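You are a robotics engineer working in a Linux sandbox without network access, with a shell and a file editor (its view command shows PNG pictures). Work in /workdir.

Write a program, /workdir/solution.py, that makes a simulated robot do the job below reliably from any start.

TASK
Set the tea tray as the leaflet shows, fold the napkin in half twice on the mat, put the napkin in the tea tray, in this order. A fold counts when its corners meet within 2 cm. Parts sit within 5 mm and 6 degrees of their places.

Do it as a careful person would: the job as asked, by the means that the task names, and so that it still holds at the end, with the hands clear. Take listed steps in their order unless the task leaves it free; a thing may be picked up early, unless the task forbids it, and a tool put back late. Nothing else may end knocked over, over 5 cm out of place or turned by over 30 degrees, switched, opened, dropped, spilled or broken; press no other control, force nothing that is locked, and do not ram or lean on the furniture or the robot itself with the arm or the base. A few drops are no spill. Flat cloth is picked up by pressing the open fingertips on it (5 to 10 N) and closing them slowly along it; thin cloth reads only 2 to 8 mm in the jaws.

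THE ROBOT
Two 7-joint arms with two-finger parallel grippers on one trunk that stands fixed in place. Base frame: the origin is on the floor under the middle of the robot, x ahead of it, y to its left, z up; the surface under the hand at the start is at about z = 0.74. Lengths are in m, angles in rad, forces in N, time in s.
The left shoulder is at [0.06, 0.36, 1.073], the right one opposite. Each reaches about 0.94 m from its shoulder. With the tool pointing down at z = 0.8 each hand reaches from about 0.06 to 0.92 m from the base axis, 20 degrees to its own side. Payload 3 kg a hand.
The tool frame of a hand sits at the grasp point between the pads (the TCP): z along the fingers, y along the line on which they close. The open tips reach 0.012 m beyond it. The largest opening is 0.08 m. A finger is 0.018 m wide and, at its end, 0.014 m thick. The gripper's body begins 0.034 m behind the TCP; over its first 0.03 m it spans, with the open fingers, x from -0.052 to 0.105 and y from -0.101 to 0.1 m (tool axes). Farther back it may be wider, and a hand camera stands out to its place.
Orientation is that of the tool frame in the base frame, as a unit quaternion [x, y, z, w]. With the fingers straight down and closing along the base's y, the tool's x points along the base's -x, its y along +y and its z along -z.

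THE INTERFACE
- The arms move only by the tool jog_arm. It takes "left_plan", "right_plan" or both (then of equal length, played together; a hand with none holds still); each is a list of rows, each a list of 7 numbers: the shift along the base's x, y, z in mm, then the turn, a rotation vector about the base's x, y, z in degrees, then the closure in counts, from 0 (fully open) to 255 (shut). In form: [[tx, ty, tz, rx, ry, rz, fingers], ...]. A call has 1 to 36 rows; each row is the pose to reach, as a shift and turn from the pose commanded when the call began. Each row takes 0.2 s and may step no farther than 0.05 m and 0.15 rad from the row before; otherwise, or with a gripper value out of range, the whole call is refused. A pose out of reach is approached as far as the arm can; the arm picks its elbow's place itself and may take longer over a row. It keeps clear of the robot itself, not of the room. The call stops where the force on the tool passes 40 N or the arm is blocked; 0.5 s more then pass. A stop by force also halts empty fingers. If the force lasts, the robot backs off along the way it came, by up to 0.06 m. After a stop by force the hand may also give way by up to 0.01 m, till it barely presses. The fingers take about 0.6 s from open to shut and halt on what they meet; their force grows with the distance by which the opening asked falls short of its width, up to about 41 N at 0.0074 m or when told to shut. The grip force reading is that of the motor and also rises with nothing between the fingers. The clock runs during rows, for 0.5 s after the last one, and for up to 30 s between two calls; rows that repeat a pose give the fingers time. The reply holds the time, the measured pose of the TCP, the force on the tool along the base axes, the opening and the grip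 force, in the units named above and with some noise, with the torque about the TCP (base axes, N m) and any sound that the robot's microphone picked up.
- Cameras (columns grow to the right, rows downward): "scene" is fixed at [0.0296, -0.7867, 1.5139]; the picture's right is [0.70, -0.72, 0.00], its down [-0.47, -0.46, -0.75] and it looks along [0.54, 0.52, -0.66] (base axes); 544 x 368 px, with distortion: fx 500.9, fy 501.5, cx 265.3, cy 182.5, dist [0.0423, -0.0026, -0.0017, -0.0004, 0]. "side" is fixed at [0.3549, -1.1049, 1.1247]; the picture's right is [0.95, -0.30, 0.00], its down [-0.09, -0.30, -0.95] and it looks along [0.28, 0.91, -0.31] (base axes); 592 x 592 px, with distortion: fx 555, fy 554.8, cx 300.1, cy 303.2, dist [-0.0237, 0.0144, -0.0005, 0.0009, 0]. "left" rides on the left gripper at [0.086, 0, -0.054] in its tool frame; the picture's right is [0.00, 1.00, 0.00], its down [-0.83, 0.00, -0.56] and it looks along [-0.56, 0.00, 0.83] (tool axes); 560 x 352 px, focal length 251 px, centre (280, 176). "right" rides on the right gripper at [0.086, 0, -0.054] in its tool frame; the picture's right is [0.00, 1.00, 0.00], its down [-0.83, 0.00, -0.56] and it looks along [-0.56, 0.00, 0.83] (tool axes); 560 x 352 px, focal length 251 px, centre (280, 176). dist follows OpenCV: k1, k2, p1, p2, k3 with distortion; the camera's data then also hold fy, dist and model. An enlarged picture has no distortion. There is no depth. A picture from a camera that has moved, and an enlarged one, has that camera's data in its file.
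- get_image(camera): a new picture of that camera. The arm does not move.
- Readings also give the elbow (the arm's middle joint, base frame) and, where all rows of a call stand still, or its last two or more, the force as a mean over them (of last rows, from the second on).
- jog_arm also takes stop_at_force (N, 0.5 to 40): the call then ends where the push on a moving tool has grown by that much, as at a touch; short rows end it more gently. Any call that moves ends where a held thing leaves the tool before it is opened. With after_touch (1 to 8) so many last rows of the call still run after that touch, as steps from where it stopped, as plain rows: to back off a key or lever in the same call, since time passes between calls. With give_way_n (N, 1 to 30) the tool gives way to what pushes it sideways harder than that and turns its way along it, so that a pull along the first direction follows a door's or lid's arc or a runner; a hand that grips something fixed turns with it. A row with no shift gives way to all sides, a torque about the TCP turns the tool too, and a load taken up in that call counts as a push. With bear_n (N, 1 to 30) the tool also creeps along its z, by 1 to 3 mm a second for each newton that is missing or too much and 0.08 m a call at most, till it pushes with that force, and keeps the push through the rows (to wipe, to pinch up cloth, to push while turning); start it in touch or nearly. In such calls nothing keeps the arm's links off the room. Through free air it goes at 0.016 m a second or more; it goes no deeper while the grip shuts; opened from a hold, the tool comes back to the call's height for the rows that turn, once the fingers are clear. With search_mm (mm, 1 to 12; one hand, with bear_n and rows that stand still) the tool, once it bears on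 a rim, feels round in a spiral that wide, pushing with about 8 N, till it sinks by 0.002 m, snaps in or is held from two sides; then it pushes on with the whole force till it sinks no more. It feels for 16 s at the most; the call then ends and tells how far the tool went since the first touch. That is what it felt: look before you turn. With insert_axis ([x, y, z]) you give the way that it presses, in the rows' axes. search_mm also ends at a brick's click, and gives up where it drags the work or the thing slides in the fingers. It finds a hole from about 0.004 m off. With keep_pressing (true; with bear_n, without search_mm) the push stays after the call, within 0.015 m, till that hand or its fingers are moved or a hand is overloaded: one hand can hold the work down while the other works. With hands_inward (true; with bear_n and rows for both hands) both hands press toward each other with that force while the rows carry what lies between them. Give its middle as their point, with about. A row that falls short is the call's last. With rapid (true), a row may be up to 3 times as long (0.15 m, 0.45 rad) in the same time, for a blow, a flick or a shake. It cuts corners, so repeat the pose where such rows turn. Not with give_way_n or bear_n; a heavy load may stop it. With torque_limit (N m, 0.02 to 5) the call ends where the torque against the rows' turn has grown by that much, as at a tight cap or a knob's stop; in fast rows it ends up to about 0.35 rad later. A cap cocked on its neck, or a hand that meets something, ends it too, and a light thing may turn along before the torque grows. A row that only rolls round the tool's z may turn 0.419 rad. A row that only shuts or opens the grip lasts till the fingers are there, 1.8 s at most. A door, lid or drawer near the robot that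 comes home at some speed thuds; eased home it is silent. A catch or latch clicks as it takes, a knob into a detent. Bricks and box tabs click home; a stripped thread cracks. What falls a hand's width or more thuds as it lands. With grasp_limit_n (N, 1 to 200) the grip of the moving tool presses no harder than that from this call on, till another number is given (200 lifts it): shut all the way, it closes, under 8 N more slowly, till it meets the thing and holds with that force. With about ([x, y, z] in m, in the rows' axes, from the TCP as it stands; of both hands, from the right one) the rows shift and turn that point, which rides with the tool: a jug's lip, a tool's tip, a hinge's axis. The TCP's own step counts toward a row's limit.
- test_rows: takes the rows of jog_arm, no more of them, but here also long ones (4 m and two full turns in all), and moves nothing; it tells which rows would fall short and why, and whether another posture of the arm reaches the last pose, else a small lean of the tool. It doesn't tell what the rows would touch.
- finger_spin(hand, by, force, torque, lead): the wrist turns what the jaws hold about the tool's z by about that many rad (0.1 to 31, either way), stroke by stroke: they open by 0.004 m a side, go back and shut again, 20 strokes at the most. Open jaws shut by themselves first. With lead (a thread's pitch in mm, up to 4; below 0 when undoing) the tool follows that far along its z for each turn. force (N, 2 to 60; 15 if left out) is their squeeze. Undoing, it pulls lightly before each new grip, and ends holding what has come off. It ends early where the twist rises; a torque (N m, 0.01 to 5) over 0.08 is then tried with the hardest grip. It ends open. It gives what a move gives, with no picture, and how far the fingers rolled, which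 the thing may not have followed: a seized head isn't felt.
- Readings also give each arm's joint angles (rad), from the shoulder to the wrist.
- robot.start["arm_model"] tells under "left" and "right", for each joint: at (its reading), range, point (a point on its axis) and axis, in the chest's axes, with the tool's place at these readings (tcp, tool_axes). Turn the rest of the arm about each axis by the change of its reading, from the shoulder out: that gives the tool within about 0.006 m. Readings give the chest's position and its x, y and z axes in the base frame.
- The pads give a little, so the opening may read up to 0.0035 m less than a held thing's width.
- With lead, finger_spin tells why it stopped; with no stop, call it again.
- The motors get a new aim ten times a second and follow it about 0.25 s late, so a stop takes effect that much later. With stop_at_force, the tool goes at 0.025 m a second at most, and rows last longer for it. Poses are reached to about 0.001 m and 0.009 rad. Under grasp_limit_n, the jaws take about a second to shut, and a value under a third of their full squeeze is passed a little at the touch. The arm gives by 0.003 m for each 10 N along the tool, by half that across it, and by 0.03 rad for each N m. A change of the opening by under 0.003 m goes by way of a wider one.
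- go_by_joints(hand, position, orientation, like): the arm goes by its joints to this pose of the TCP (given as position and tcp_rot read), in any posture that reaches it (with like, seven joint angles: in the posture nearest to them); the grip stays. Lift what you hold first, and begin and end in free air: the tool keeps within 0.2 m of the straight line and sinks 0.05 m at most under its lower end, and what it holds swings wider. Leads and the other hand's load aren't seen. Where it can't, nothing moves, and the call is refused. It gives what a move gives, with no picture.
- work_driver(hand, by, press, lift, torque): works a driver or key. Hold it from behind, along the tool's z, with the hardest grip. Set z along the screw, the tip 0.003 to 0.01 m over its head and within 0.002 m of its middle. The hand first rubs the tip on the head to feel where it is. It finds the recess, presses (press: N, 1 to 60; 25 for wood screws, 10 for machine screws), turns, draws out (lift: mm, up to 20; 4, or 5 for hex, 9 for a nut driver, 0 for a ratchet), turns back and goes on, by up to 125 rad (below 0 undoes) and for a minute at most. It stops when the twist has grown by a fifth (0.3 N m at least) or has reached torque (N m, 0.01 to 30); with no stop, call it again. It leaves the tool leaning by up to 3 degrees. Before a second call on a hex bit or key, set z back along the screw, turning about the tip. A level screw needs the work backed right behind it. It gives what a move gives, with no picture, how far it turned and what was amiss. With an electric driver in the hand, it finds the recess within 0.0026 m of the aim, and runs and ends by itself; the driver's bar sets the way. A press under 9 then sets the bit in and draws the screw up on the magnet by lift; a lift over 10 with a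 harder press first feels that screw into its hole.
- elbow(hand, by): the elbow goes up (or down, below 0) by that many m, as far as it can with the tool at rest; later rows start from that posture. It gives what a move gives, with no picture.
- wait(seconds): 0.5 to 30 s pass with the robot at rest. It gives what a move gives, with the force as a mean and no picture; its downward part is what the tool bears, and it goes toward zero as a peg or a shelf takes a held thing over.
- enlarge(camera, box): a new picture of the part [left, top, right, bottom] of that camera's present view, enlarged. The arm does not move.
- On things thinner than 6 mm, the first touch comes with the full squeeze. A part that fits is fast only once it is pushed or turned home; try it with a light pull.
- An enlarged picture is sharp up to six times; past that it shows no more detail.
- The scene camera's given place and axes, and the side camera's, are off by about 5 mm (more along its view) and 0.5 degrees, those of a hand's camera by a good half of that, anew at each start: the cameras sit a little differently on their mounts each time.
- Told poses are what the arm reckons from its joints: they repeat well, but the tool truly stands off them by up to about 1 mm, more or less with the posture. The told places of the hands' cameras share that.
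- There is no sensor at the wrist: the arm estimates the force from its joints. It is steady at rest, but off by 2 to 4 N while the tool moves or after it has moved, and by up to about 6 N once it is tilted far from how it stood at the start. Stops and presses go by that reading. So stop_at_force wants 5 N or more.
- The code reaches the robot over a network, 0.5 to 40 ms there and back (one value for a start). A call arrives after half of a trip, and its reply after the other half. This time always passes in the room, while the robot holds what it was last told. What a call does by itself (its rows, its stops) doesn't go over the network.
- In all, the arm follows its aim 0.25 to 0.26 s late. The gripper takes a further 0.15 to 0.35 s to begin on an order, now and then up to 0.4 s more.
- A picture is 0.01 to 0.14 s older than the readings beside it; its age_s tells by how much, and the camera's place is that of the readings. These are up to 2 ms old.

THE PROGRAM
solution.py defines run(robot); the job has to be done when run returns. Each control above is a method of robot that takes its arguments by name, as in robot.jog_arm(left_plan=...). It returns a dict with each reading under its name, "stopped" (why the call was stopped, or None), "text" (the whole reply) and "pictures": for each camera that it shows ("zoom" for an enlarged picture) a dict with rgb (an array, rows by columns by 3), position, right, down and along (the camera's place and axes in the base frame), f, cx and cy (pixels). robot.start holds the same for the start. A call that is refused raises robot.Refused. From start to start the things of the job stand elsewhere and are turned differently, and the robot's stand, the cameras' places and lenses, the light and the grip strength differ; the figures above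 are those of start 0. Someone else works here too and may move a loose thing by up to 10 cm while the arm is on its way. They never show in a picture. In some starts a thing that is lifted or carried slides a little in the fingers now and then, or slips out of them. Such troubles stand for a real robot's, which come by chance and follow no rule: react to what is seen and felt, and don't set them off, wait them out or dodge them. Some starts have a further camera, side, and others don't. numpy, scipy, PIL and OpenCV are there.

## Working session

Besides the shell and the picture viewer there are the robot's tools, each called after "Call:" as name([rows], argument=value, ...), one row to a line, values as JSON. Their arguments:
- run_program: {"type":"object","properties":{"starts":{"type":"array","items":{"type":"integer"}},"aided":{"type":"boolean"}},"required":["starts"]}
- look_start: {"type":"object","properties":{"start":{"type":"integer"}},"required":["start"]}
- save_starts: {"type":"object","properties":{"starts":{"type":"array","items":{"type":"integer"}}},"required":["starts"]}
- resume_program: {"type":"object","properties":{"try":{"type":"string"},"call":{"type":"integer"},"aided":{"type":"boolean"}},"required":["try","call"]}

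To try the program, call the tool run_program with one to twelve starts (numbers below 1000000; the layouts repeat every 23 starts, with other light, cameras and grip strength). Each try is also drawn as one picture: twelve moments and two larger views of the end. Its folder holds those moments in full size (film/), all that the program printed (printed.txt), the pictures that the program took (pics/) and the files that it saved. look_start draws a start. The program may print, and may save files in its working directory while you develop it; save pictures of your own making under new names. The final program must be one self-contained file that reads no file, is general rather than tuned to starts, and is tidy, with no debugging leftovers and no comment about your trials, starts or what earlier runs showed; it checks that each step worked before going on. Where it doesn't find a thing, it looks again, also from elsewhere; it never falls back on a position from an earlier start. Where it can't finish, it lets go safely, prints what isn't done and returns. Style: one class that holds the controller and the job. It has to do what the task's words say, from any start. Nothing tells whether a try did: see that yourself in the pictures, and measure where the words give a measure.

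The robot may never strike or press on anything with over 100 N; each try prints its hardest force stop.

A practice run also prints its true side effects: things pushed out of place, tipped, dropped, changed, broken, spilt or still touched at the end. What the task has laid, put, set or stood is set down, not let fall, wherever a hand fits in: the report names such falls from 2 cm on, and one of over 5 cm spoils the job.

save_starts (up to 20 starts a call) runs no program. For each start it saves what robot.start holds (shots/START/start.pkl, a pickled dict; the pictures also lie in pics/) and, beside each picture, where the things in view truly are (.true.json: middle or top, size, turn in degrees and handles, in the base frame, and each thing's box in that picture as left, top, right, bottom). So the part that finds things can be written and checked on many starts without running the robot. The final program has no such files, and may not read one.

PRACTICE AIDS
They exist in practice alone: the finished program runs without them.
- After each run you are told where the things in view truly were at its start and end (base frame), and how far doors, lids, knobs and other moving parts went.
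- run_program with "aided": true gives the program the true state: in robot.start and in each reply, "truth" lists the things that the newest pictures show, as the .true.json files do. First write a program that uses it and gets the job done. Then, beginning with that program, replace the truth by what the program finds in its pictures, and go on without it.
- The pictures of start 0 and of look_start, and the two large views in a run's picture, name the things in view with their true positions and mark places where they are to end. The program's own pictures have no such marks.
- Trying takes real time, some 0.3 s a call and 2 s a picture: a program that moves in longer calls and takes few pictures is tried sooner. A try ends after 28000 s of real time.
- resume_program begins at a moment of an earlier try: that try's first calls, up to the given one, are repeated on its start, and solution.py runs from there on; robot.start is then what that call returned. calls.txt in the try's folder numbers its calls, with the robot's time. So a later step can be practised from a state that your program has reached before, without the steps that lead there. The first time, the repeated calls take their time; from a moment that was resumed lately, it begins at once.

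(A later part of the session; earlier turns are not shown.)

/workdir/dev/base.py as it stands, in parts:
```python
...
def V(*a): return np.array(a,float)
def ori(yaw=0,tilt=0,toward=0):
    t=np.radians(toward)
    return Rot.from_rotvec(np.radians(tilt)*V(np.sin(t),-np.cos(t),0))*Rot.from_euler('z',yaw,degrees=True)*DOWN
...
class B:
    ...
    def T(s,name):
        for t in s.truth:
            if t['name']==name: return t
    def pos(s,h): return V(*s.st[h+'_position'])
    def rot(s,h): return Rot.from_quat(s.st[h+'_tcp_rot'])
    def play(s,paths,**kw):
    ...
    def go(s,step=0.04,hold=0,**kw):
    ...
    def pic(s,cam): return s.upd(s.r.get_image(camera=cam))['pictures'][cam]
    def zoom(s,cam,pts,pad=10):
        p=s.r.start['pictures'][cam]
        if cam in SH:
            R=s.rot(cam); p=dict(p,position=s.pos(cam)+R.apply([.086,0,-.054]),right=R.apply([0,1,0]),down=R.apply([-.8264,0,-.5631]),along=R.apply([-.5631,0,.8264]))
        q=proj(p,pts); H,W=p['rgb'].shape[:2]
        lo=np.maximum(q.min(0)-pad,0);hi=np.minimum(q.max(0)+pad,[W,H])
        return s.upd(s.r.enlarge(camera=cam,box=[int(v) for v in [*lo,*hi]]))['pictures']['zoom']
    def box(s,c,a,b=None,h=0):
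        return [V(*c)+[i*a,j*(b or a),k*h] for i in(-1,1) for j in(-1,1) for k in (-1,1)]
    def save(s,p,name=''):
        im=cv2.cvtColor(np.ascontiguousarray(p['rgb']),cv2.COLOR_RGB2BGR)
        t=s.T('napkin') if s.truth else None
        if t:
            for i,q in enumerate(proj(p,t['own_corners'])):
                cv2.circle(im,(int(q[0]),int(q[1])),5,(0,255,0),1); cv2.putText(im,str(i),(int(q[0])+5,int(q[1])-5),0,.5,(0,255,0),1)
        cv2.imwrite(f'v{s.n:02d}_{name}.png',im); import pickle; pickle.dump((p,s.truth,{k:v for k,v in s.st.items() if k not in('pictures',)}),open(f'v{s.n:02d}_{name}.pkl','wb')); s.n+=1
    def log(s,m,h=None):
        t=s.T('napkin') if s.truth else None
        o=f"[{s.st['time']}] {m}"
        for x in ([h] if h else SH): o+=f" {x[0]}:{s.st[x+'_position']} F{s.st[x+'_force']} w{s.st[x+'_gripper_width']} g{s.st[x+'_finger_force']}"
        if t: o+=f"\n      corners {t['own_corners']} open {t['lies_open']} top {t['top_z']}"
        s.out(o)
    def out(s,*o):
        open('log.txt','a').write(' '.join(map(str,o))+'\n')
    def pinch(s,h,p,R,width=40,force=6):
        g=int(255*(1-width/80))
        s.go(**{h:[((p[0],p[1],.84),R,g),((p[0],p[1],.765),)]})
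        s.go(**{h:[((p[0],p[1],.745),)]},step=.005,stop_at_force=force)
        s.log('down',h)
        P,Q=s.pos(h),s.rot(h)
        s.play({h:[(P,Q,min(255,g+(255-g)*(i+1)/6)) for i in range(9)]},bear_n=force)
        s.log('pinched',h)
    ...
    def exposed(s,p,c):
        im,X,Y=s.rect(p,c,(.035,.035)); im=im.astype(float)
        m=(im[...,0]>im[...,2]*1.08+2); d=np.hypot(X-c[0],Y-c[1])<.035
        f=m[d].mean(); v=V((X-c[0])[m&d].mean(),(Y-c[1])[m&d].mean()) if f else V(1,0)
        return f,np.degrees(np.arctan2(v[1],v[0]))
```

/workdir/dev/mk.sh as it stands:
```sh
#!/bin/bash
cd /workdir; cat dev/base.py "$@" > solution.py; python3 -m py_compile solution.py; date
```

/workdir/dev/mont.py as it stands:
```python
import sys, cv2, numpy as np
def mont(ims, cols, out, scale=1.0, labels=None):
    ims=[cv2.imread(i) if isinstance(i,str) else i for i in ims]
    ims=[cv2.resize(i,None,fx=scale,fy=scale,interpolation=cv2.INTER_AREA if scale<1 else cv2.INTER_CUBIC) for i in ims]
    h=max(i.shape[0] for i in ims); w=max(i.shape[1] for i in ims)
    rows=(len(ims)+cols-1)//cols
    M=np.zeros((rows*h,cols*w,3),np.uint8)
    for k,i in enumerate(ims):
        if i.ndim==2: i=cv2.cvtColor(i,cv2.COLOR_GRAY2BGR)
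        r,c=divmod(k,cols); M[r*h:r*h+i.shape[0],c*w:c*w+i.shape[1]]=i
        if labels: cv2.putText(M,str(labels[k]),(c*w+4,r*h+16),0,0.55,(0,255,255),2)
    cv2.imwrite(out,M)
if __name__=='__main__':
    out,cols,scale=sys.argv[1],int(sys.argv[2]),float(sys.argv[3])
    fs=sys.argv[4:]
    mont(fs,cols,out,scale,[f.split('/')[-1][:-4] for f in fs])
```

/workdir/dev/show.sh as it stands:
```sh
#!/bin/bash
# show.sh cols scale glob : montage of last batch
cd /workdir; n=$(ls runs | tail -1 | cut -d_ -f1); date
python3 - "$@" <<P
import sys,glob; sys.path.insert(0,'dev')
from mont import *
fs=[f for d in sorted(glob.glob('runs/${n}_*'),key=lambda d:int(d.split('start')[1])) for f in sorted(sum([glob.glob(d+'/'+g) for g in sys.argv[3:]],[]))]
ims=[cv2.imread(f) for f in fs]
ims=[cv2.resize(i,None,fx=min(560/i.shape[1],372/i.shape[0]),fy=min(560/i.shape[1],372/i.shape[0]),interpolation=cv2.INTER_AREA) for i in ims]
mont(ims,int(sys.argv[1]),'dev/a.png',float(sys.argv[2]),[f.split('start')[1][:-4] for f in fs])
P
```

View /workdir/dev/a.png

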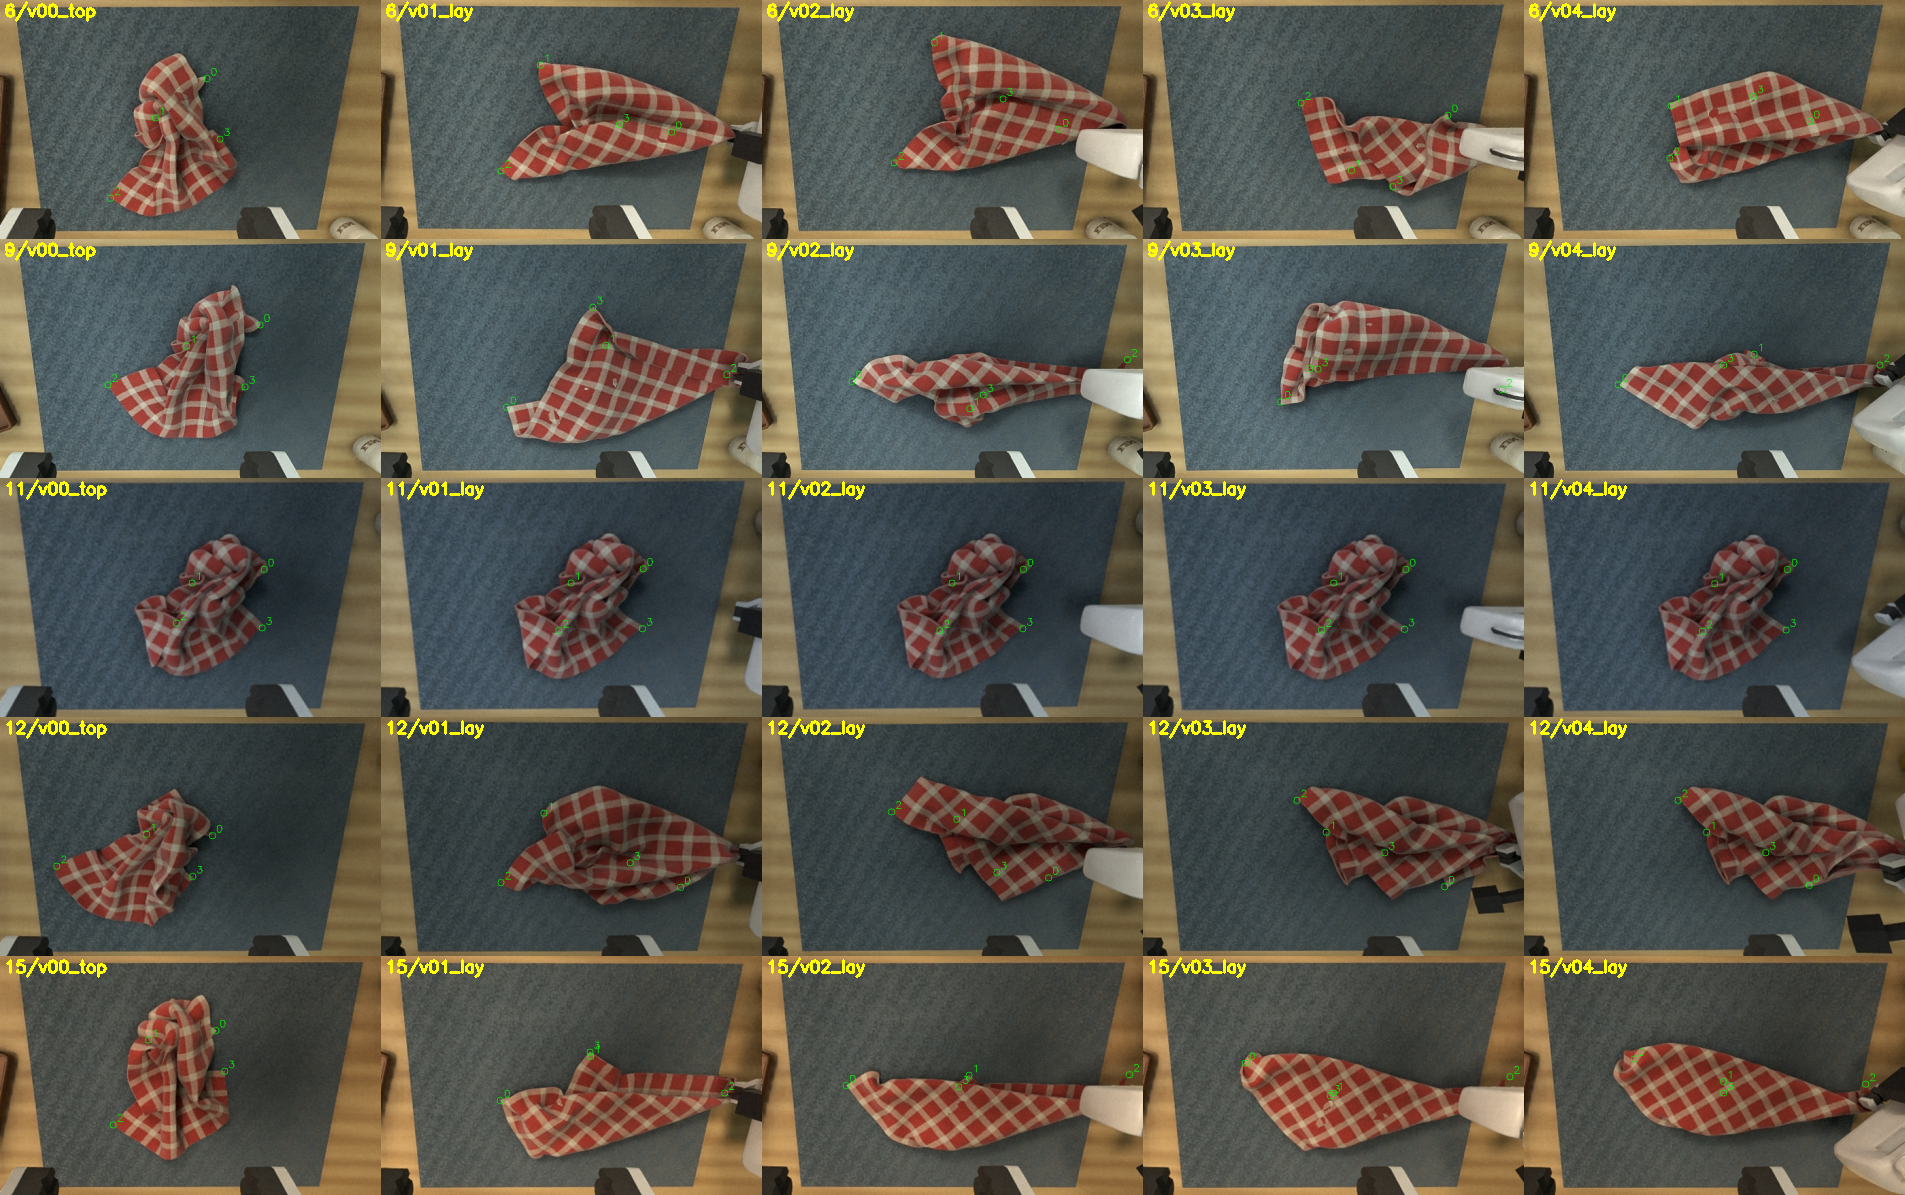

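```bash
cd /workdir; grep -A1 -E "down|pinched" runs/007_start11/log.txt | cut -c1-150; cat >> dev/base.py <<'E'
    def corner(s,h,i,p,inset=.03,width=30,near=None):
        C=np.array(s.T('napkin')['own_corners']); f,a=s.exposed(p,C[i]); d=V(np.cos(np.radians(a)),np.sin(np.radians(a)))
        yaw=wrap(a,near if near is not None else (-90 if h=='left' else 90),180)
        s.out('corner',i,f,a,yaw)
        s.go(**{h:[((C[i,0],C[i,1],.95),ori(yaw))]})
        for k in range(3):
            s.pinch(h,C[i,:2]+d*(inset+k*.008),ori(yaw),width=width+8*k)
            if s.st[h+'_gripper_width']>.0008: return True
            s.save(s.pic(h),'miss')
            s.go(**{h:[(s.pos(h)+[0,0,.05],)]})
def wrap(a,c,per=360): return (a-c+per/2)%per-per/2+c
E
cat > dev/e4.py <<'E'
def run(robot):
    s=B(robot)
    n=s.T('napkin'); c=V(*n['centre']); C=np.array(n['own_corners']); m=V(*s.T('mat')['top']) if s.T('mat') else V(c[0],.07,.743)
    def look(name):
        s.go(right=[((m[0]-.02,m[1]-.1,1.05),ori(0,-20,0),0)])
        p=s.zoom('right',s.box(m,.18,.25)); s.save(p,name); s.log(name); return p
    s.go(left=[((.5,.42,1.1),)])
    p=look('top')
    s.go(right=[((.5,-.35,1.1),ori(0))])
    s.corner('left',2,p)
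    P=s.pos('left')
    s.go(left=[((P[0],P[1],.9),),((m[0],m[1]-.18,1.2),ori(-90))],step=.02,hold=10)
    s.go(left=[((m[0],m[1]-.16,1.16),),((m[0],m[1]+.1,.9),),((m[0],m[1]+.3,.80),)],step=.02)
    p=look('lay')
    s.corner('right',0,p)
    a,b=s.pos('left'),s.pos('right'); x=m[0]+.12
    s.go(left=[(a+[0,0,.05],),((x,m[1]+.16,1.03),ori(-90))],right=[(b+[0,0,.05],),((x,m[1]-.16,1.03),ori(90))],step=.02)
    s.go(left=[((x,m[1]+.23,1.03),)],right=[((x,m[1]-.23,1.03),)],step=.005,stop_at_force=6)
    s.log('stretched')
    s.save(s.zoom('scene',s.box([x,m[1],.9],.1,.25,.15)),'hang')
    a,b=s.pos('left'),s.pos('right'); a[1]-=.005; b[1]+=.005
    s.go(left=[((x,a[1],.96),),((x-.24,a[1],.76),)],right=[((x,b[1],.96),),((x-.24,b[1],.76),)],step=.015)
    a,b=s.pos('left'),s.pos('right')
    s.go(left=[(a,None,150)],right=[(b,None,150)])
    s.go(left=[(a+[0,0,.1],),((.5,.42,1.1),)],right=[(b+[0,0,.1],),(b+[0,0,.3],)])
    p=look('tri')
    s.corner('right',1,p,near=45)
    s.go(right=[(s.pos('right')+[0,0,.06],),((m[0]-.15,m[1],.85),)],step=.02)
    s.log('lifted')
    s.save(s.zoom('scene',s.box(m,.2,.25,.05)),'lifted')
E
dev/mk.sh dev/e4.py
```

```text
[10.3] down l:[0.5494, 0.1969, 0.7571] F[1.4, -0.9, 0.0] w0.0295 g0.2
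      corners [[0.453, 0.215, 0.744], [0.474, 0.104, 0.744], [0.527, 0.075, 0.791], [0.548, 0.222, 0.744]] open 0.27 top 0.807
[12.8] pinched l:[0.5491, 0.1963, 0.7567] F[-1.2, -0.1, 5.7] w0.0 g23.4
      corners [[0.453, 0.215, 0.744], [0.474, 0.104, 0.744], [0.544, 0.075, 0.797], [0.546, 0.224, 0.744]] open 0.27 top 0.806
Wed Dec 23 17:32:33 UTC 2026
```

Call:
run_program(starts=[6,9,12,15], aided=true)

```text
start 6: the program ran to its end; ended at 84 s after 35 calls; force stops 0; side effects: tray napkin is still touched; picture: runs/008_start6/film.png
truly, at the start (base frame, m): tea tray middle [0.548, -0.343, 0.751], turned 167.0 degrees; tea caddy middle [0.825, 0.315, 0.776], turned -155.0 degrees; sugar tin middle [0.588, 0.524, 0.767], turned 85.0 degrees; milk powder tin middle [0.702, 0.391, 0.765], turned -50.0 degrees; enamel cup middle [0.485, 0.487, 0.771], turned 0.0 degrees; napkin middle [0.524, 0.078, 0.761], its own corners [[0.434, 0.126, 0.744], [0.495, 0.047, 0.743], [0.635, -0.031, 0.744], [0.529, 0.152, 0.744]], 30% lying open; mat top [0.52, 0.095, 0.743], turned -90.0 degrees; tea tray top [0.586, -0.351, 0.746], turned 167.0 degrees; tea tray leaflet middle [0.858, -0.032, 0.873], turned -93.0 degrees
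truly, at the end (base frame, m): tea tray middle [0.548, -0.343, 0.751], turned 167.0 degrees; tea caddy middle [0.825, 0.315, 0.776], turned -155.0 degrees; sugar tin middle [0.588, 0.524, 0.767], turned 85.0 degrees; milk powder tin middle [0.702, 0.391, 0.765], turned -50.0 degrees; enamel cup middle [0.485, 0.487, 0.771], turned 0.0 degrees; napkin middle [0.429, 0.111, 0.759], its own corners [[0.387, -0.105, 0.754], [0.392, 0.088, 0.798], [0.533, 0.238, 0.745], [0.607, 0.113, 0.744]], 51% lying open; mat top [0.52, 0.095, 0.743], turned -90.0 degrees; tea tray top [0.586, -0.351, 0.746], turned 167.0 degrees

start 9: the program ran to its end; ended at 89 s after 35 calls; force stops 0; side effects: tray napkin is still touched; picture: runs/008_start9/film.png
truly, at the start (base frame, m): tea tray middle [0.512, -0.371, 0.751], turned -162.0 degrees; tea caddy middle [0.826, 0.295, 0.776], turned -46.0 degrees; sugar tin middle [0.432, 0.463, 0.767], turned 3.0 degrees; milk powder tin middle [0.66, 0.414, 0.765], turned -51.0 degrees; enamel cup middle [0.539, 0.498, 0.771], turned 101.0 degrees; napkin middle [0.502, 0.113, 0.76], its own corners [[0.448, 0.207, 0.744], [0.479, 0.094, 0.744], [0.543, -0.033, 0.744], [0.547, 0.193, 0.744]], 31% lying open; mat top [0.52, 0.095, 0.743], turned -90.0 degrees; tea tray top [0.548, -0.36, 0.746], turned -162.0 degrees; tea tray leaflet middle [0.849, -0.033, 0.873], turned -99.0 degrees
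truly, at the end (base frame, m): tea tray middle [0.512, -0.371, 0.751], turned -162.0 degrees; tea caddy middle [0.826, 0.295, 0.776], turned -46.0 degrees; sugar tin middle [0.432, 0.463, 0.767], turned 3.0 degrees; milk powder tin middle [0.66, 0.414, 0.765], turned -51.0 degrees; enamel cup middle [0.539, 0.498, 0.771], turned 101.0 degrees; napkin middle [0.429, 0.1, 0.761], its own corners [[0.418, -0.13, 0.758], [0.391, 0.08, 0.857], [0.447, 0.293, 0.759], [0.598, 0.113, 0.744]], 50% lying open; mat top [0.52, 0.095, 0.743], turned -90.0 degrees; tea tray top [0.548, -0.36, 0.746], turned -162.0 degrees

start 12: the program ran to its end; ended at 84 s after 35 calls; force stops 0; side effects: tray napkin is still touched; picture: runs/008_start12/film.png
truly, at the start (base frame, m): tea tray middle [0.538, -0.429, 0.751], turned 173.0 degrees; tea caddy middle [0.767, 0.29, 0.776], turned -11.0 degrees; sugar tin middle [0.332, 0.351, 0.767], turned 143.0 degrees; milk powder tin middle [0.381, 0.45, 0.765], turned 150.0 degrees; enamel cup middle [0.498, 0.413, 0.771], turned -53.0 degrees; napkin middle [0.47, -0.009, 0.762], its own corners [[0.446, 0.087, 0.744], [0.443, -0.019, 0.744], [0.497, -0.168, 0.744], [0.514, 0.058, 0.744]], 28% lying open; mat top [0.47, 0.045, 0.743], turned -90.0 degrees; tea tray top [0.576, -0.434, 0.746], turned 173.0 degrees; tea tray leaflet middle [0.805, -0.039, 0.873], turned -92.0 degrees
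truly, at the end (base frame, m): tea tray middle [0.538, -0.429, 0.751], turned 173.0 degrees; tea caddy middle [0.767, 0.29, 0.776], turned -11.0 degrees; sugar tin middle [0.332, 0.351, 0.767], turned 143.0 degrees; milk powder tin middle [0.381, 0.45, 0.765], turned 150.0 degrees; enamel cup middle [0.498, 0.413, 0.771], turned -53.0 degrees; napkin middle [0.365, 0.057, 0.763], its own corners [[0.392, -0.173, 0.748], [0.343, 0.041, 0.803], [0.301, 0.25, 0.744], [0.461, 0.054, 0.744]], 39% lying open; mat top [0.47, 0.045, 0.743], turned -90.0 degrees; tea tray top [0.576, -0.434, 0.746], turned 173.0 degrees

start 15: the program ran to its end; ended at 102 s after 45 calls; force stops 0; side effects: tray napkin is still touched; picture: runs/008_start15/film.png
truly, at the start (base frame, m): tea tray middle [0.613, -0.407, 0.751], turned 161.0 degrees; tea caddy middle [0.832, 0.212, 0.776], turned 48.0 degrees; sugar tin middle [0.476, 0.47, 0.767], turned 87.0 degrees; milk powder tin middle [0.41, 0.349, 0.765], turned -97.0 degrees; enamel cup middle [0.493, 0.38, 0.771], turned -169.0 degrees; napkin middle [0.537, 0.023, 0.762], its own corners [[0.48, 0.088, 0.744], [0.494, -0.015, 0.744], [0.633, -0.075, 0.744], [0.542, 0.106, 0.744]], 30% lying open; mat top [0.57, 0.045, 0.743], turned -90.0 degrees; tea tray top [0.649, -0.419, 0.746], turned 161.0 degrees; tea tray leaflet middle [0.912, -0.065, 0.873], turned -90.0 degrees
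truly, at the end (base frame, m): tea tray middle [0.613, -0.407, 0.751], turned 161.0 degrees; tea caddy middle [0.832, 0.212, 0.776], turned 48.0 degrees; sugar tin middle [0.476, 0.47, 0.767], turned 87.0 degrees; milk powder tin middle [0.41, 0.349, 0.765], turned -97.0 degrees; enamel cup middle [0.493, 0.38, 0.771], turned -169.0 degrees; napkin middle [0.463, 0.051, 0.761], its own corners [[0.498, -0.174, 0.756], [0.454, 0.055, 0.807], [0.417, 0.26, 0.744], [0.624, 0.041, 0.746]], 44% lying open; mat top [0.57, 0.045, 0.743], turned -90.0 degrees; tea tray top [0.649, -0.419, 0.746], turned 161.0 degrees
```

```bash
cd /workdir; dev/show.sh 5 0.68 'v*.png'; grep -A1 -hE "stretched|lifted|pinched" runs/008_*/log.txt | cut -c1-170 | grep -v '^--'
```

```text
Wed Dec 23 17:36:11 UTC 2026
[17.5] pinched l:[0.5096, -0.141, 0.7562] F[-0.3, -1.0, 3.8] w0.002 g44.4
      corners [[0.446, 0.087, 0.744], [0.443, -0.019, 0.744], [0.494, -0.171, 0.747], [0.514, 0.058, 0.744]] open 0.27 top 0.816
[45.5] pinched r:[0.5178, 0.0066, 0.7565] F[0.0, 1.7, 5.6] w0.0018 g43.9
      corners [[0.515, -0.022, 0.752], [0.403, 0.102, 0.744], [0.465, 0.311, 0.79], [0.429, 0.107, 0.747]] open 0.37 top 0.796
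[52.5] stretched l:[0.589, 0.2542, 1.0299] F[0.3, -3.1, -0.5] w0.0018 g44.0 r:[0.5892, -0.1628, 1.0289] F[0.5, 3.8, 0.6] w0.0018 g44.0
      corners [[0.59, -0.192, 1.025], [0.585, 0.065, 0.823], [0.583, 0.221, 1.017], [0.515, 0.072, 0.866]] open 0.17 top 1.028
[74.7] pinched r:[0.5048, 0.0718, 0.7568] F[-0.7, 0.3, 5.4] w0.0 g33.8
      corners [[0.364, -0.179, 0.759], [0.534, 0.076, 0.752], [0.304, 0.257, 0.744], [0.461, 0.056, 0.744]] open 0.43 top 0.767
[81.1] pinched r:[0.4964, 0.0721, 0.7573] F[1.2, 0.2, 6.6] w0.0014 g43.7
      corners [[0.384, -0.177, 0.749], [0.529, 0.094, 0.756], [0.301, 0.254, 0.744], [0.461, 0.054, 0.744]] open 0.41 top 0.769
[84.2] lifted l:[0.498, 0.4222, 1.0977] F[0.8, 1.5, -2.4] w0.0329 g0.1 r:[0.3193, 0.0447, 0.8481] F[2.1, 0.9, 1.1] w0.0014 g44.0
      corners [[0.392, -0.173, 0.748], [0.344, 0.041, 0.803], [0.301, 0.25, 0.744], [0.461, 0.054, 0.744]] open 0.39 top 0.847
[14.6] pinched l:[0.6299, -0.045, 0.7571] F[1.2, 0.5, 5.7] w0.0019 g41.2
      corners [[0.481, 0.088, 0.744], [0.494, -0.015, 0.744], [0.635, -0.076, 0.752], [0.542, 0.106, 0.744]] open 0.29 top 0.805
[43.5] pinched r:[0.6577, 0.028, 0.757] F[-1.6, -1.6, 5.6] w0.0 g32.2
      corners [[0.655, -0.002, 0.744], [0.508, 0.111, 0.744], [0.572, 0.313, 0.795], [0.504, 0.112, 0.745]] open 0.33 top 0.797
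[51.8] pinched r:[0.6575, 0.0362, 0.7565] F[-3.8, -1.0, 5.3] w0.0025 g41.1
      corners [[0.651, 0.001, 0.748], [0.508, 0.111, 0.744], [0.572, 0.313, 0.795], [0.504, 0.112, 0.745]] open 0.32 top 0.797
[59.4] stretched l:[0.69, 0.2505, 1.0311] F[0.1, -6.0, 0.3] w0.0019 g41.4 r:[0.6899, -0.161, 1.0304] F[-0.2, 1.8, 1.8] w0.0025 g41.0
      corners [[0.68, -0.195, 1.021], [0.693, 0.062, 0.826], [0.692, 0.219, 1.027], [0.683, 0.05, 0.854]] open 0.11 top 1.031
[83.6] pinched r:[0.6186, 0.064, 0.7572] F[-3.3, -1.8, 5.9] w0.0 g31.6
      corners [[0.449, -0.186, 0.745], [0.65, 0.073, 0.744], [0.43, 0.267, 0.77], [0.619, 0.048, 0.743]] open 0.47 top 0.77
[90.9] pinched r:[0.61, 0.0634, 0.7571] F[-1.8, -1.7, 6.4] w0.0 g31.6
      corners [[0.471, -0.185, 0.745], [0.646, 0.088, 0.744], [0.429, 0.268, 0.768], [0.62, 0.046, 0.743]] open 0.47 top 0.768
[98.5] pinched r:[0.6026, 0.0636, 0.7571] F[-2.3, -1.9, 6.4] w0.0019 g33.7
      corners [[0.497, -0.18, 0.745], [0.647, 0.082, 0.744], [0.428, 0.268, 0.767], [0.621, 0.046, 0.745]] open 0.46 top 0.767
[101.6] lifted l:[0.4959, 0.4218, 1.0952] F[1.6, 2.2, 0.9] w0.0329 g0.0 r:[0.42, 0.044, 0.8487] F[-1.4, -0.9, 2.5] w0.0019 g33.8
      corners [[0.498, -0.174, 0.756], [0.454, 0.055, 0.807], [0.417, 0.26, 0.744], [0.624, 0.041, 0.746]] open 0.44 top 0.846
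[14.0] pinched l:[0.6278, -0.0026, 0.7568] F[-2.0, 1.2, 5.9] w0.0019 g35.4
      corners [[0.434, 0.126, 0.744], [0.495, 0.047, 0.743], [0.635, -0.032, 0.753], [0.529, 0.152, 0.744]] open 0.29 top 0.807
[45.7] pinched r:[0.3979, 0.0917, 0.7575] F[0.6, -2.4, 6.3] w0.0024 g34.7
      corners [[0.415, 0.071, 0.756], [0.566, 0.175, 0.767], [0.519, 0.366, 0.797], [0.53, 0.161, 0.743]] open 0.37 top 0.797
[53.3] stretched l:[0.64, 0.2928, 1.0305] F[-0.2, -3.9, -1.2] w0.0019 g34.9 r:[0.6391, -0.1036, 1.0291] F[1.3, 3.4, -1.9] w0.0024 g34.8
      corners [[0.64, -0.131, 1.027], [0.682, 0.105, 0.874], [0.639, 0.264, 1.027], [0.634, 0.115, 0.818]] open 0.14 top 1.036
[73.6] pinched r:[0.5391, 0.1211, 0.757] F[0.6, -1.4, 6.0] w0.0 g27.7
      corners [[0.386, -0.105, 0.755], [0.575, 0.119, 0.745], [0.418, 0.367, 0.744], [0.607, 0.113, 0.744]] open 0.5 top 0.76
[80.9] pinched r:[0.5314, 0.1224, 0.7571] F[0.0, -0.4, 5.3] w0.0018 g27.0
      corners [[0.385, -0.105, 0.752], [0.568, 0.129, 0.764], [0.419, 0.368, 0.741], [0.607, 0.113, 0.744]] open 0.48 top 0.769
[84.0] lifted l:[0.4994, 0.4206, 1.0981] F[-1.4, 0.6, -0.1] w0.033 g0.0 r:[0.3696, 0.0953, 0.8466] F[0.1, -0.3, -2.1] w0.0018 g26.8
      corners [[0.387, -0.105, 0.754], [0.392, 0.088, 0.798], [0.533, 0.238, 0.745], [0.607, 0.113, 0.744]] open 0.51 top 0.847
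[15.7] pinched l:[0.5525, -0.0046, 0.7565] F[0.5, 1.2, 5.7] w0.0021 g21.9
      corners [[0.448, 0.207, 0.744], [0.479, 0.094, 0.744], [0.544, -0.033, 0.752], [0.547, 0.193, 0.744]] open 0.29 top 0.802
[47.8] pinched r:[0.4137, 0.0476, 0.7564] F[0.3, -0.9, 5.9] w0.0024 g5.3
      corners [[0.403, 0.023, 0.754], [0.553, 0.186, 0.744], [0.52, 0.365, 0.796], [0.516, 0.181, 0.744]] open 0.36 top 0.797
[55.7] stretched l:[0.64, 0.311, 1.0299] F[-0.1, -4.0, -0.7] w0.0021 g21.9 r:[0.6393, -0.1212, 1.0291] F[-0.4, 5.0, 1.1] w0.0024 g5.1
      corners [[0.64, -0.144, 1.022], [0.636, 0.107, 0.871], [0.64, 0.281, 1.026], [0.624, 0.114, 0.837]] open 0.12 top 1.035
[77.9] pinched r:[0.5368, 0.1249, 0.7567] F[1.6, 1.5, 7.1] w0.0 g17.3
      corners [[0.389, -0.134, 0.744], [0.559, 0.105, 0.744], [0.392, 0.339, 0.755], [0.598, 0.113, 0.744]] open 0.47 top 0.755
[86.5] pinched r:[0.5308, 0.1304, 0.7568] F[-1.6, -1.3, 6.1] w0.0022 g22.0
      corners [[0.401, -0.132, 0.756], [0.552, 0.115, 0.766], [0.389, 0.341, 0.754], [0.598, 0.113, 0.744]] open 0.46 top 0.781
[89.4] lifted l:[0.4996, 0.42, 1.1003] F[0.6, 0.7, 0.9] w0.0331 g0.1 r:[0.3694, 0.0945, 0.8476] F[-0.6, -1.0, 0.1] w0.0022 g22.3
      corners [[0.418, -0.13, 0.758], [0.391, 0.08, 0.857], [0.447, 0.293, 0.759], [0.598, 0.113, 0.744]] open 0.5 top 0.871
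```

View /workdir/dev/a.png

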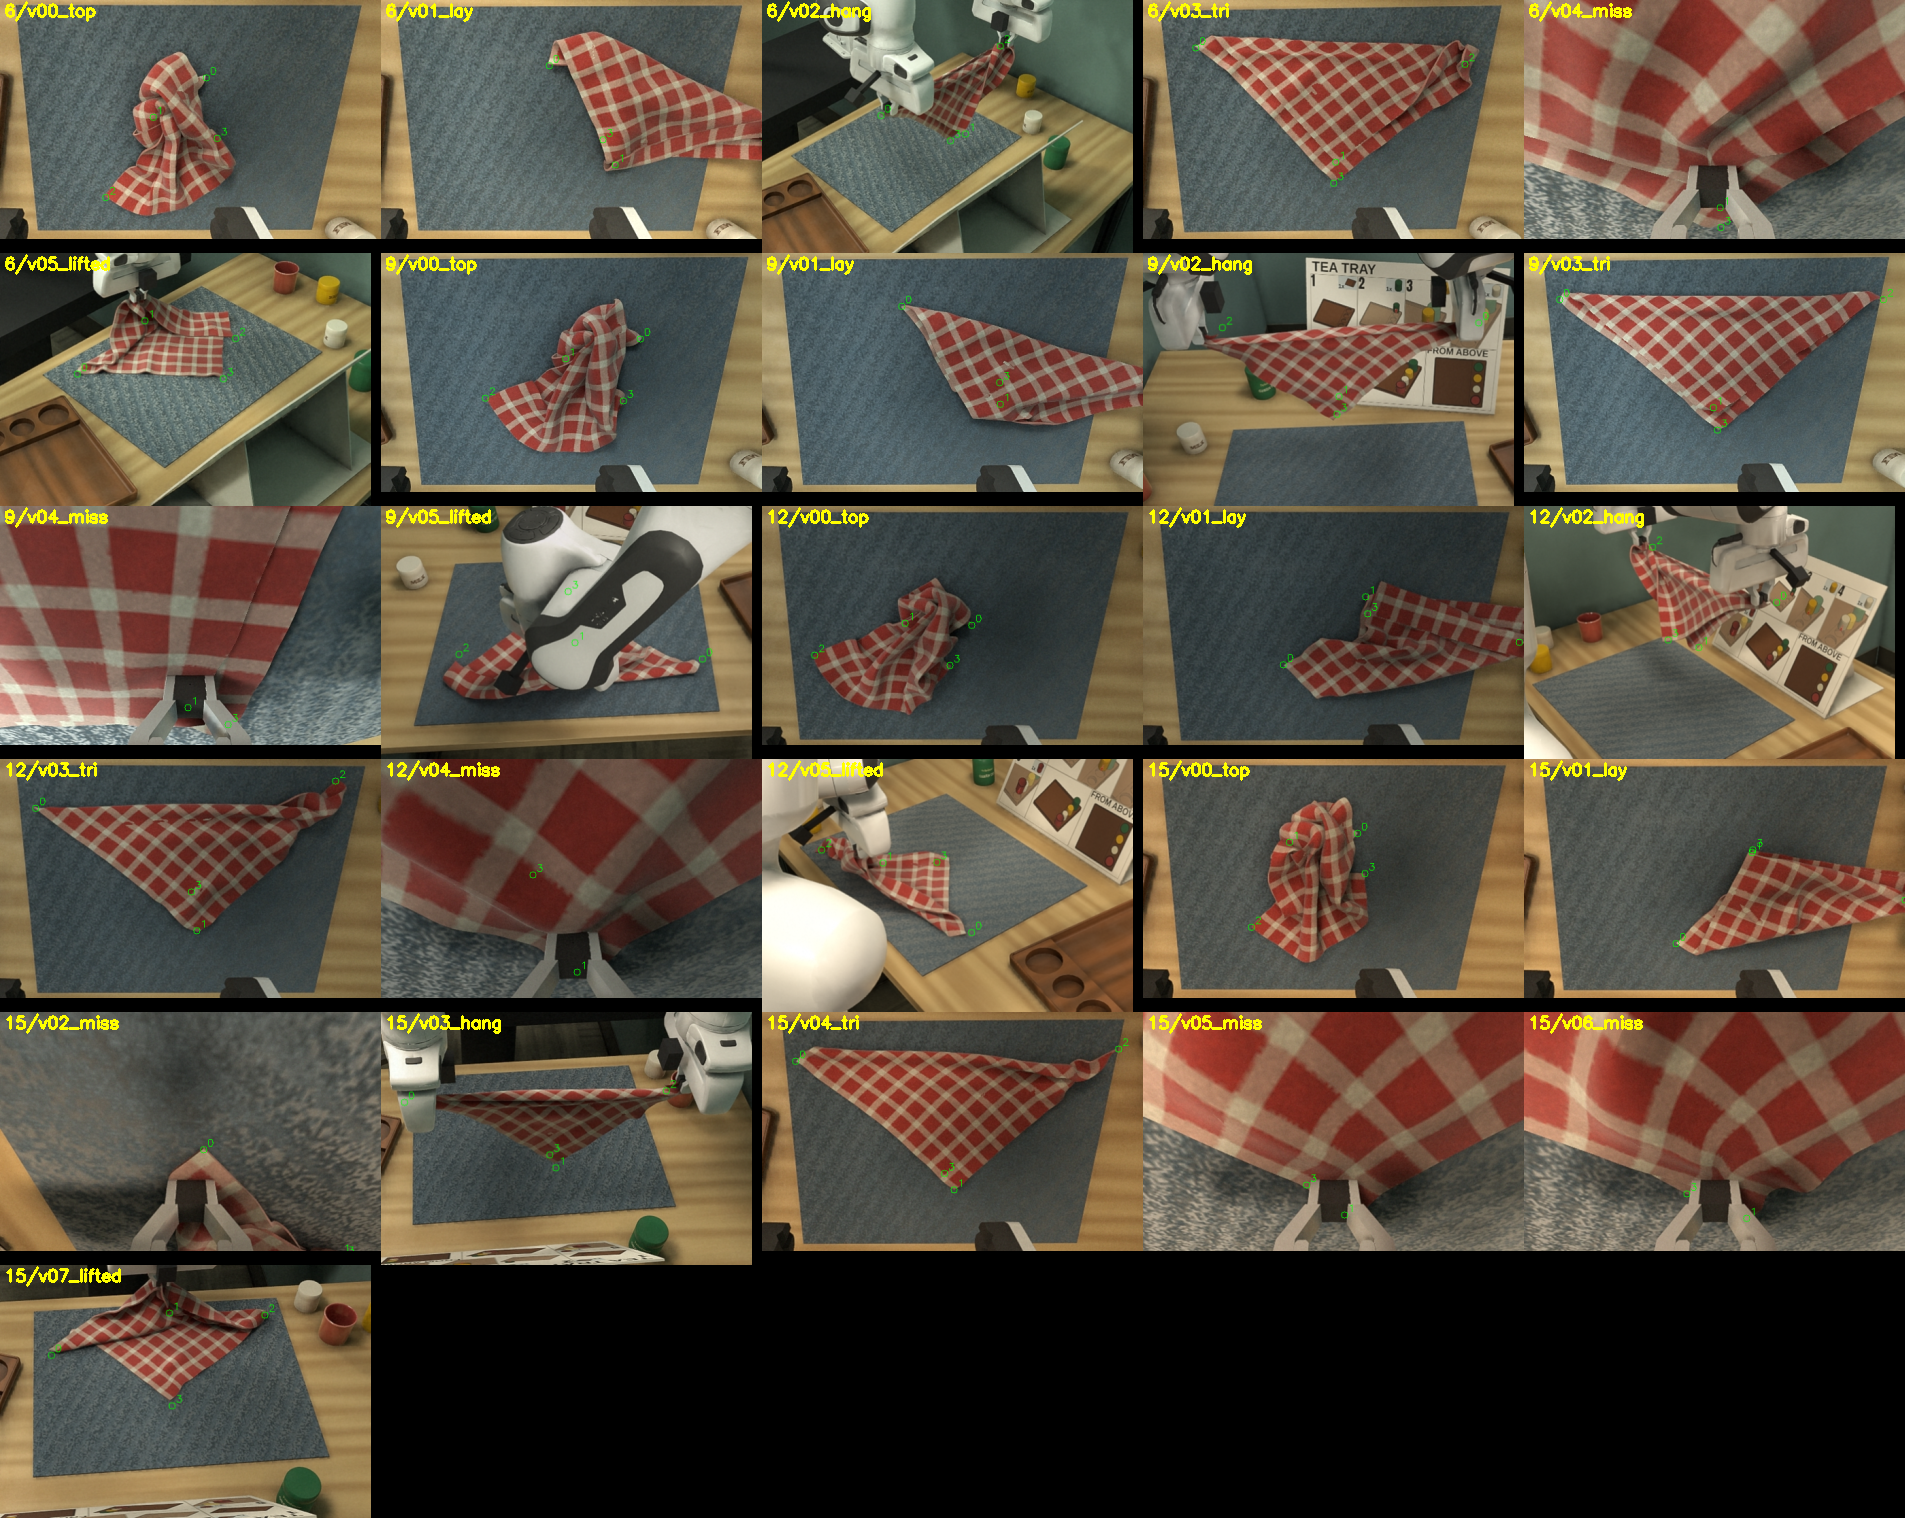

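```bash
cd /workdir; cat >> dev/base.py <<'E'
def U(a): return V(np.cos(np.radians(a)),np.sin(np.radians(a)),0)
class B2(B):
    def C(s): return np.array(s.T('napkin')['own_corners'])
    def smooth(s,speed=.1,hold=0,**kw):
        ways={h:kw.pop(h) for h in('left','right') if h in kw}; K={}
        for h,w in ways.items():
            k=[(s.pos(h),s.rot(h),s.grip[h])]
            for x in w:
                x=list(x)+[None]*2; k.append(tuple(c if v is None else v for c,v in zip(k[-1],x[:3])))
            K[h]=k
        n=len(k)
        L=np.cumsum([0]+[max(max(np.linalg.norm(V(*K[h][i+1][0])-K[h][i][0]),(K[h][i+1][1]*K[h][i][1].inv()).magnitude()*speed/.42,1e-4) for h in K) for i in range(n-1)])
        N=int(np.ceil(L[-1]/speed/.2))+1; t=np.arange(1,N+1)/N; t=(t-np.sin(2*np.pi*t)/2/np.pi*.5)*L[-1]; t=np.minimum(t,L[-1])
        paths={}
        for h,k in K.items():
            P=np.array([np.interp(t,L,[x[0][j] for x in k]) for j in range(3)]).T; R=Slerp(L,Rot.concatenate([x[1] for x in k]))(t); G=np.interp(t,L,[x[2] for x in k])
            paths[h]=[(P[i],R[i],G[i]) for i in range(N)]; paths[h]+=[paths[h][-1]]*hold
        return s.play(paths,**kw)
    def pin(s,h,p,R,width=44,force=6,shift=(0,0,0),rows=6):
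        g=int(255*(1-width/80))
        s.go(**{h:[((p[0],p[1],max(.84,min(.9,s.pos(h)[2]))),R,g),((p[0],p[1],.767),)]})
        s.go(**{h:[((p[0],p[1],.745),)]},step=.005,stop_at_force=force)
        P,Q=s.pos(h),s.rot(h)
        s.play({h:[(P+V(*shift)*min(1,(i+1)/rows),Q,min(255,g+(255-g)*(i+1)/rows)) for i in range(rows+3)]},bear_n=force)
        s.log('pinched',h)
        return s.st[h+'_gripper_width']>.0008
E
cat > dev/e5.py <<'E'
def run(robot):
    s=B2(robot)
    n=s.T('napkin'); c=V(*n['centre']); m=V(*s.T('mat')['top']) if s.T('mat') else V(c[0],.07,.743)
    def look(name):
        b=s.pos('right')
        s.go(right=[((b[0],b[1],max(b[2],.95)),),((m[0]-.02,m[1]-.1,1.05),ori(0,-20,0),0)])
        p=s.zoom('right',s.box(m,.18,.25)); s.save(p,name); s.log(name); return p
    def park():
        a,b=s.pos('left'),s.pos('right')
        s.go(left=[(a,None,130)],right=[(b,None,130)],hold=2)
        s.go(left=[(a+[0,0,.1],),((.5,.42,1.1),)],right=[(b+[0,0,.1],),(b+[0,0,.3],)])
    s.go(left=[((.5,.42,1.1),)])
    p=look('top')
    s.go(right=[((.5,-.35,1.1),ori(0))])
    s.corner('left',2,p,.035,42)
    P=s.pos('left')
    s.smooth(left=[((P[0],P[1],.9),),((m[0],m[1]-.18,1.2),ori(-90))],hold=3)
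    s.smooth(left=[((m[0],m[1]-.16,1.16),),((m[0],m[1]+.1,.9),),((m[0],m[1]+.3,.80),)])
    p=look('lay')
    s.corner('right',0,p,.035,42)
    a,b=s.pos('left'),s.pos('right'); x=m[0]+.12
    s.smooth(left=[(a+[0,0,.05],),((x,m[1]+.18,1.03),ori(-90))],right=[(b+[0,0,.05],),((x,m[1]-.18,1.03),ori(90))])
    s.smooth(left=[((x,m[1]+.18,.96),),((x-.24,m[1]+.18,.76),)],right=[((x,m[1]-.18,.96),),((x-.24,m[1]-.18,.76),)])
    park()
    p=look('tri'); C=s.C()
    i=1 if C[1,0]>C[3,0] else 3
    s.go(right=[((.5,-.35,1.1),ori(0))])
    s.corner('left',2,p,.04,44)
    s.corner('right',i,p,.04,46,near=90)
    a,b=s.pos('left'),s.pos('right'); x=m[0]+.15
    s.smooth(left=[(a+[0,0,.05],),((x,m[1]+.11,1.09),ori(-110))],right=[(b+[0,0,.05],),((x,m[1]-.11,1.09),ori(110))])
    s.go(left=[((x,m[1]+.2,1.09),)],right=[((x,m[1]-.2,1.09),)],step=.005,stop_at_force=5)
    s.log('stretched')
    s.save(s.zoom('scene',s.box([x,m[1],.9],.1,.25,.15)),'hang')
    a,b=s.pos('left'),s.pos('right'); a[1]-=.008; b[1]+=.008
    s.smooth(left=[((x+.02,a[1],1.02),),((x-.28,a[1],.762),)],right=[((x+.02,b[1],1.02),),((x-.28,b[1],.762),)])
    park()
    p=look('flat'); C=s.C()
    far=sorted(np.argsort(-C[:,0])[:2],key=lambda i:-C[i,1])
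    e=C[far[0]]-C[far[1]]; e[2]=0; e/=np.linalg.norm(e); nrm=V(-e[1],e[0],0); ang=np.degrees(np.arctan2(e[1],e[0]))-90
    s.go(right=[((.5,-.35,1.1),ori(0))])
    for h,i,sg in(('left',far[0],1),('right',far[1],-1)):
        for w in (30,38,46):
            q=C[i]-e*sg*.018+nrm*(w/2000+.014)
            if s.pin(h,q,ori(ang-90*sg),w,shift=nrm*w/2000): break
            s.go(**{h:[(s.pos(h)+[0,0,.05],)]})
        s.save(s.pic(h),'grip')
    a,b=s.pos('left'),s.pos('right'); d=np.linalg.norm(a-b)/2; y=m[1]
    def two(*w,**k): s.smooth(left=[((x,y+d,z),ori(-90)) for x,z in w],right=[((x,y-d,z),ori(90)) for x,z in w],**k)
    two((a[0]-.03,.85),(m[0]+.13,1.07),hold=5)
    s.save(s.zoom('scene',s.box([m[0]+.13,m[1],.9],.1,.25,.15)),'hang')
    two((m[0]+.13,1.01),(m[0]-.05,.89))
    s.save(s.pic('left'),'half'); s.log('half'); C=s.C(); x=C[C[:,2]<.76,0].mean()
    two((x-.09,.86),(x-.03,.81),(x-.04,.765))
    s.log('landed')
    park()
    look('fold1')
E
dev/mk.sh dev/e5.py
```

```text
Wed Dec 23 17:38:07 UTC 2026
```

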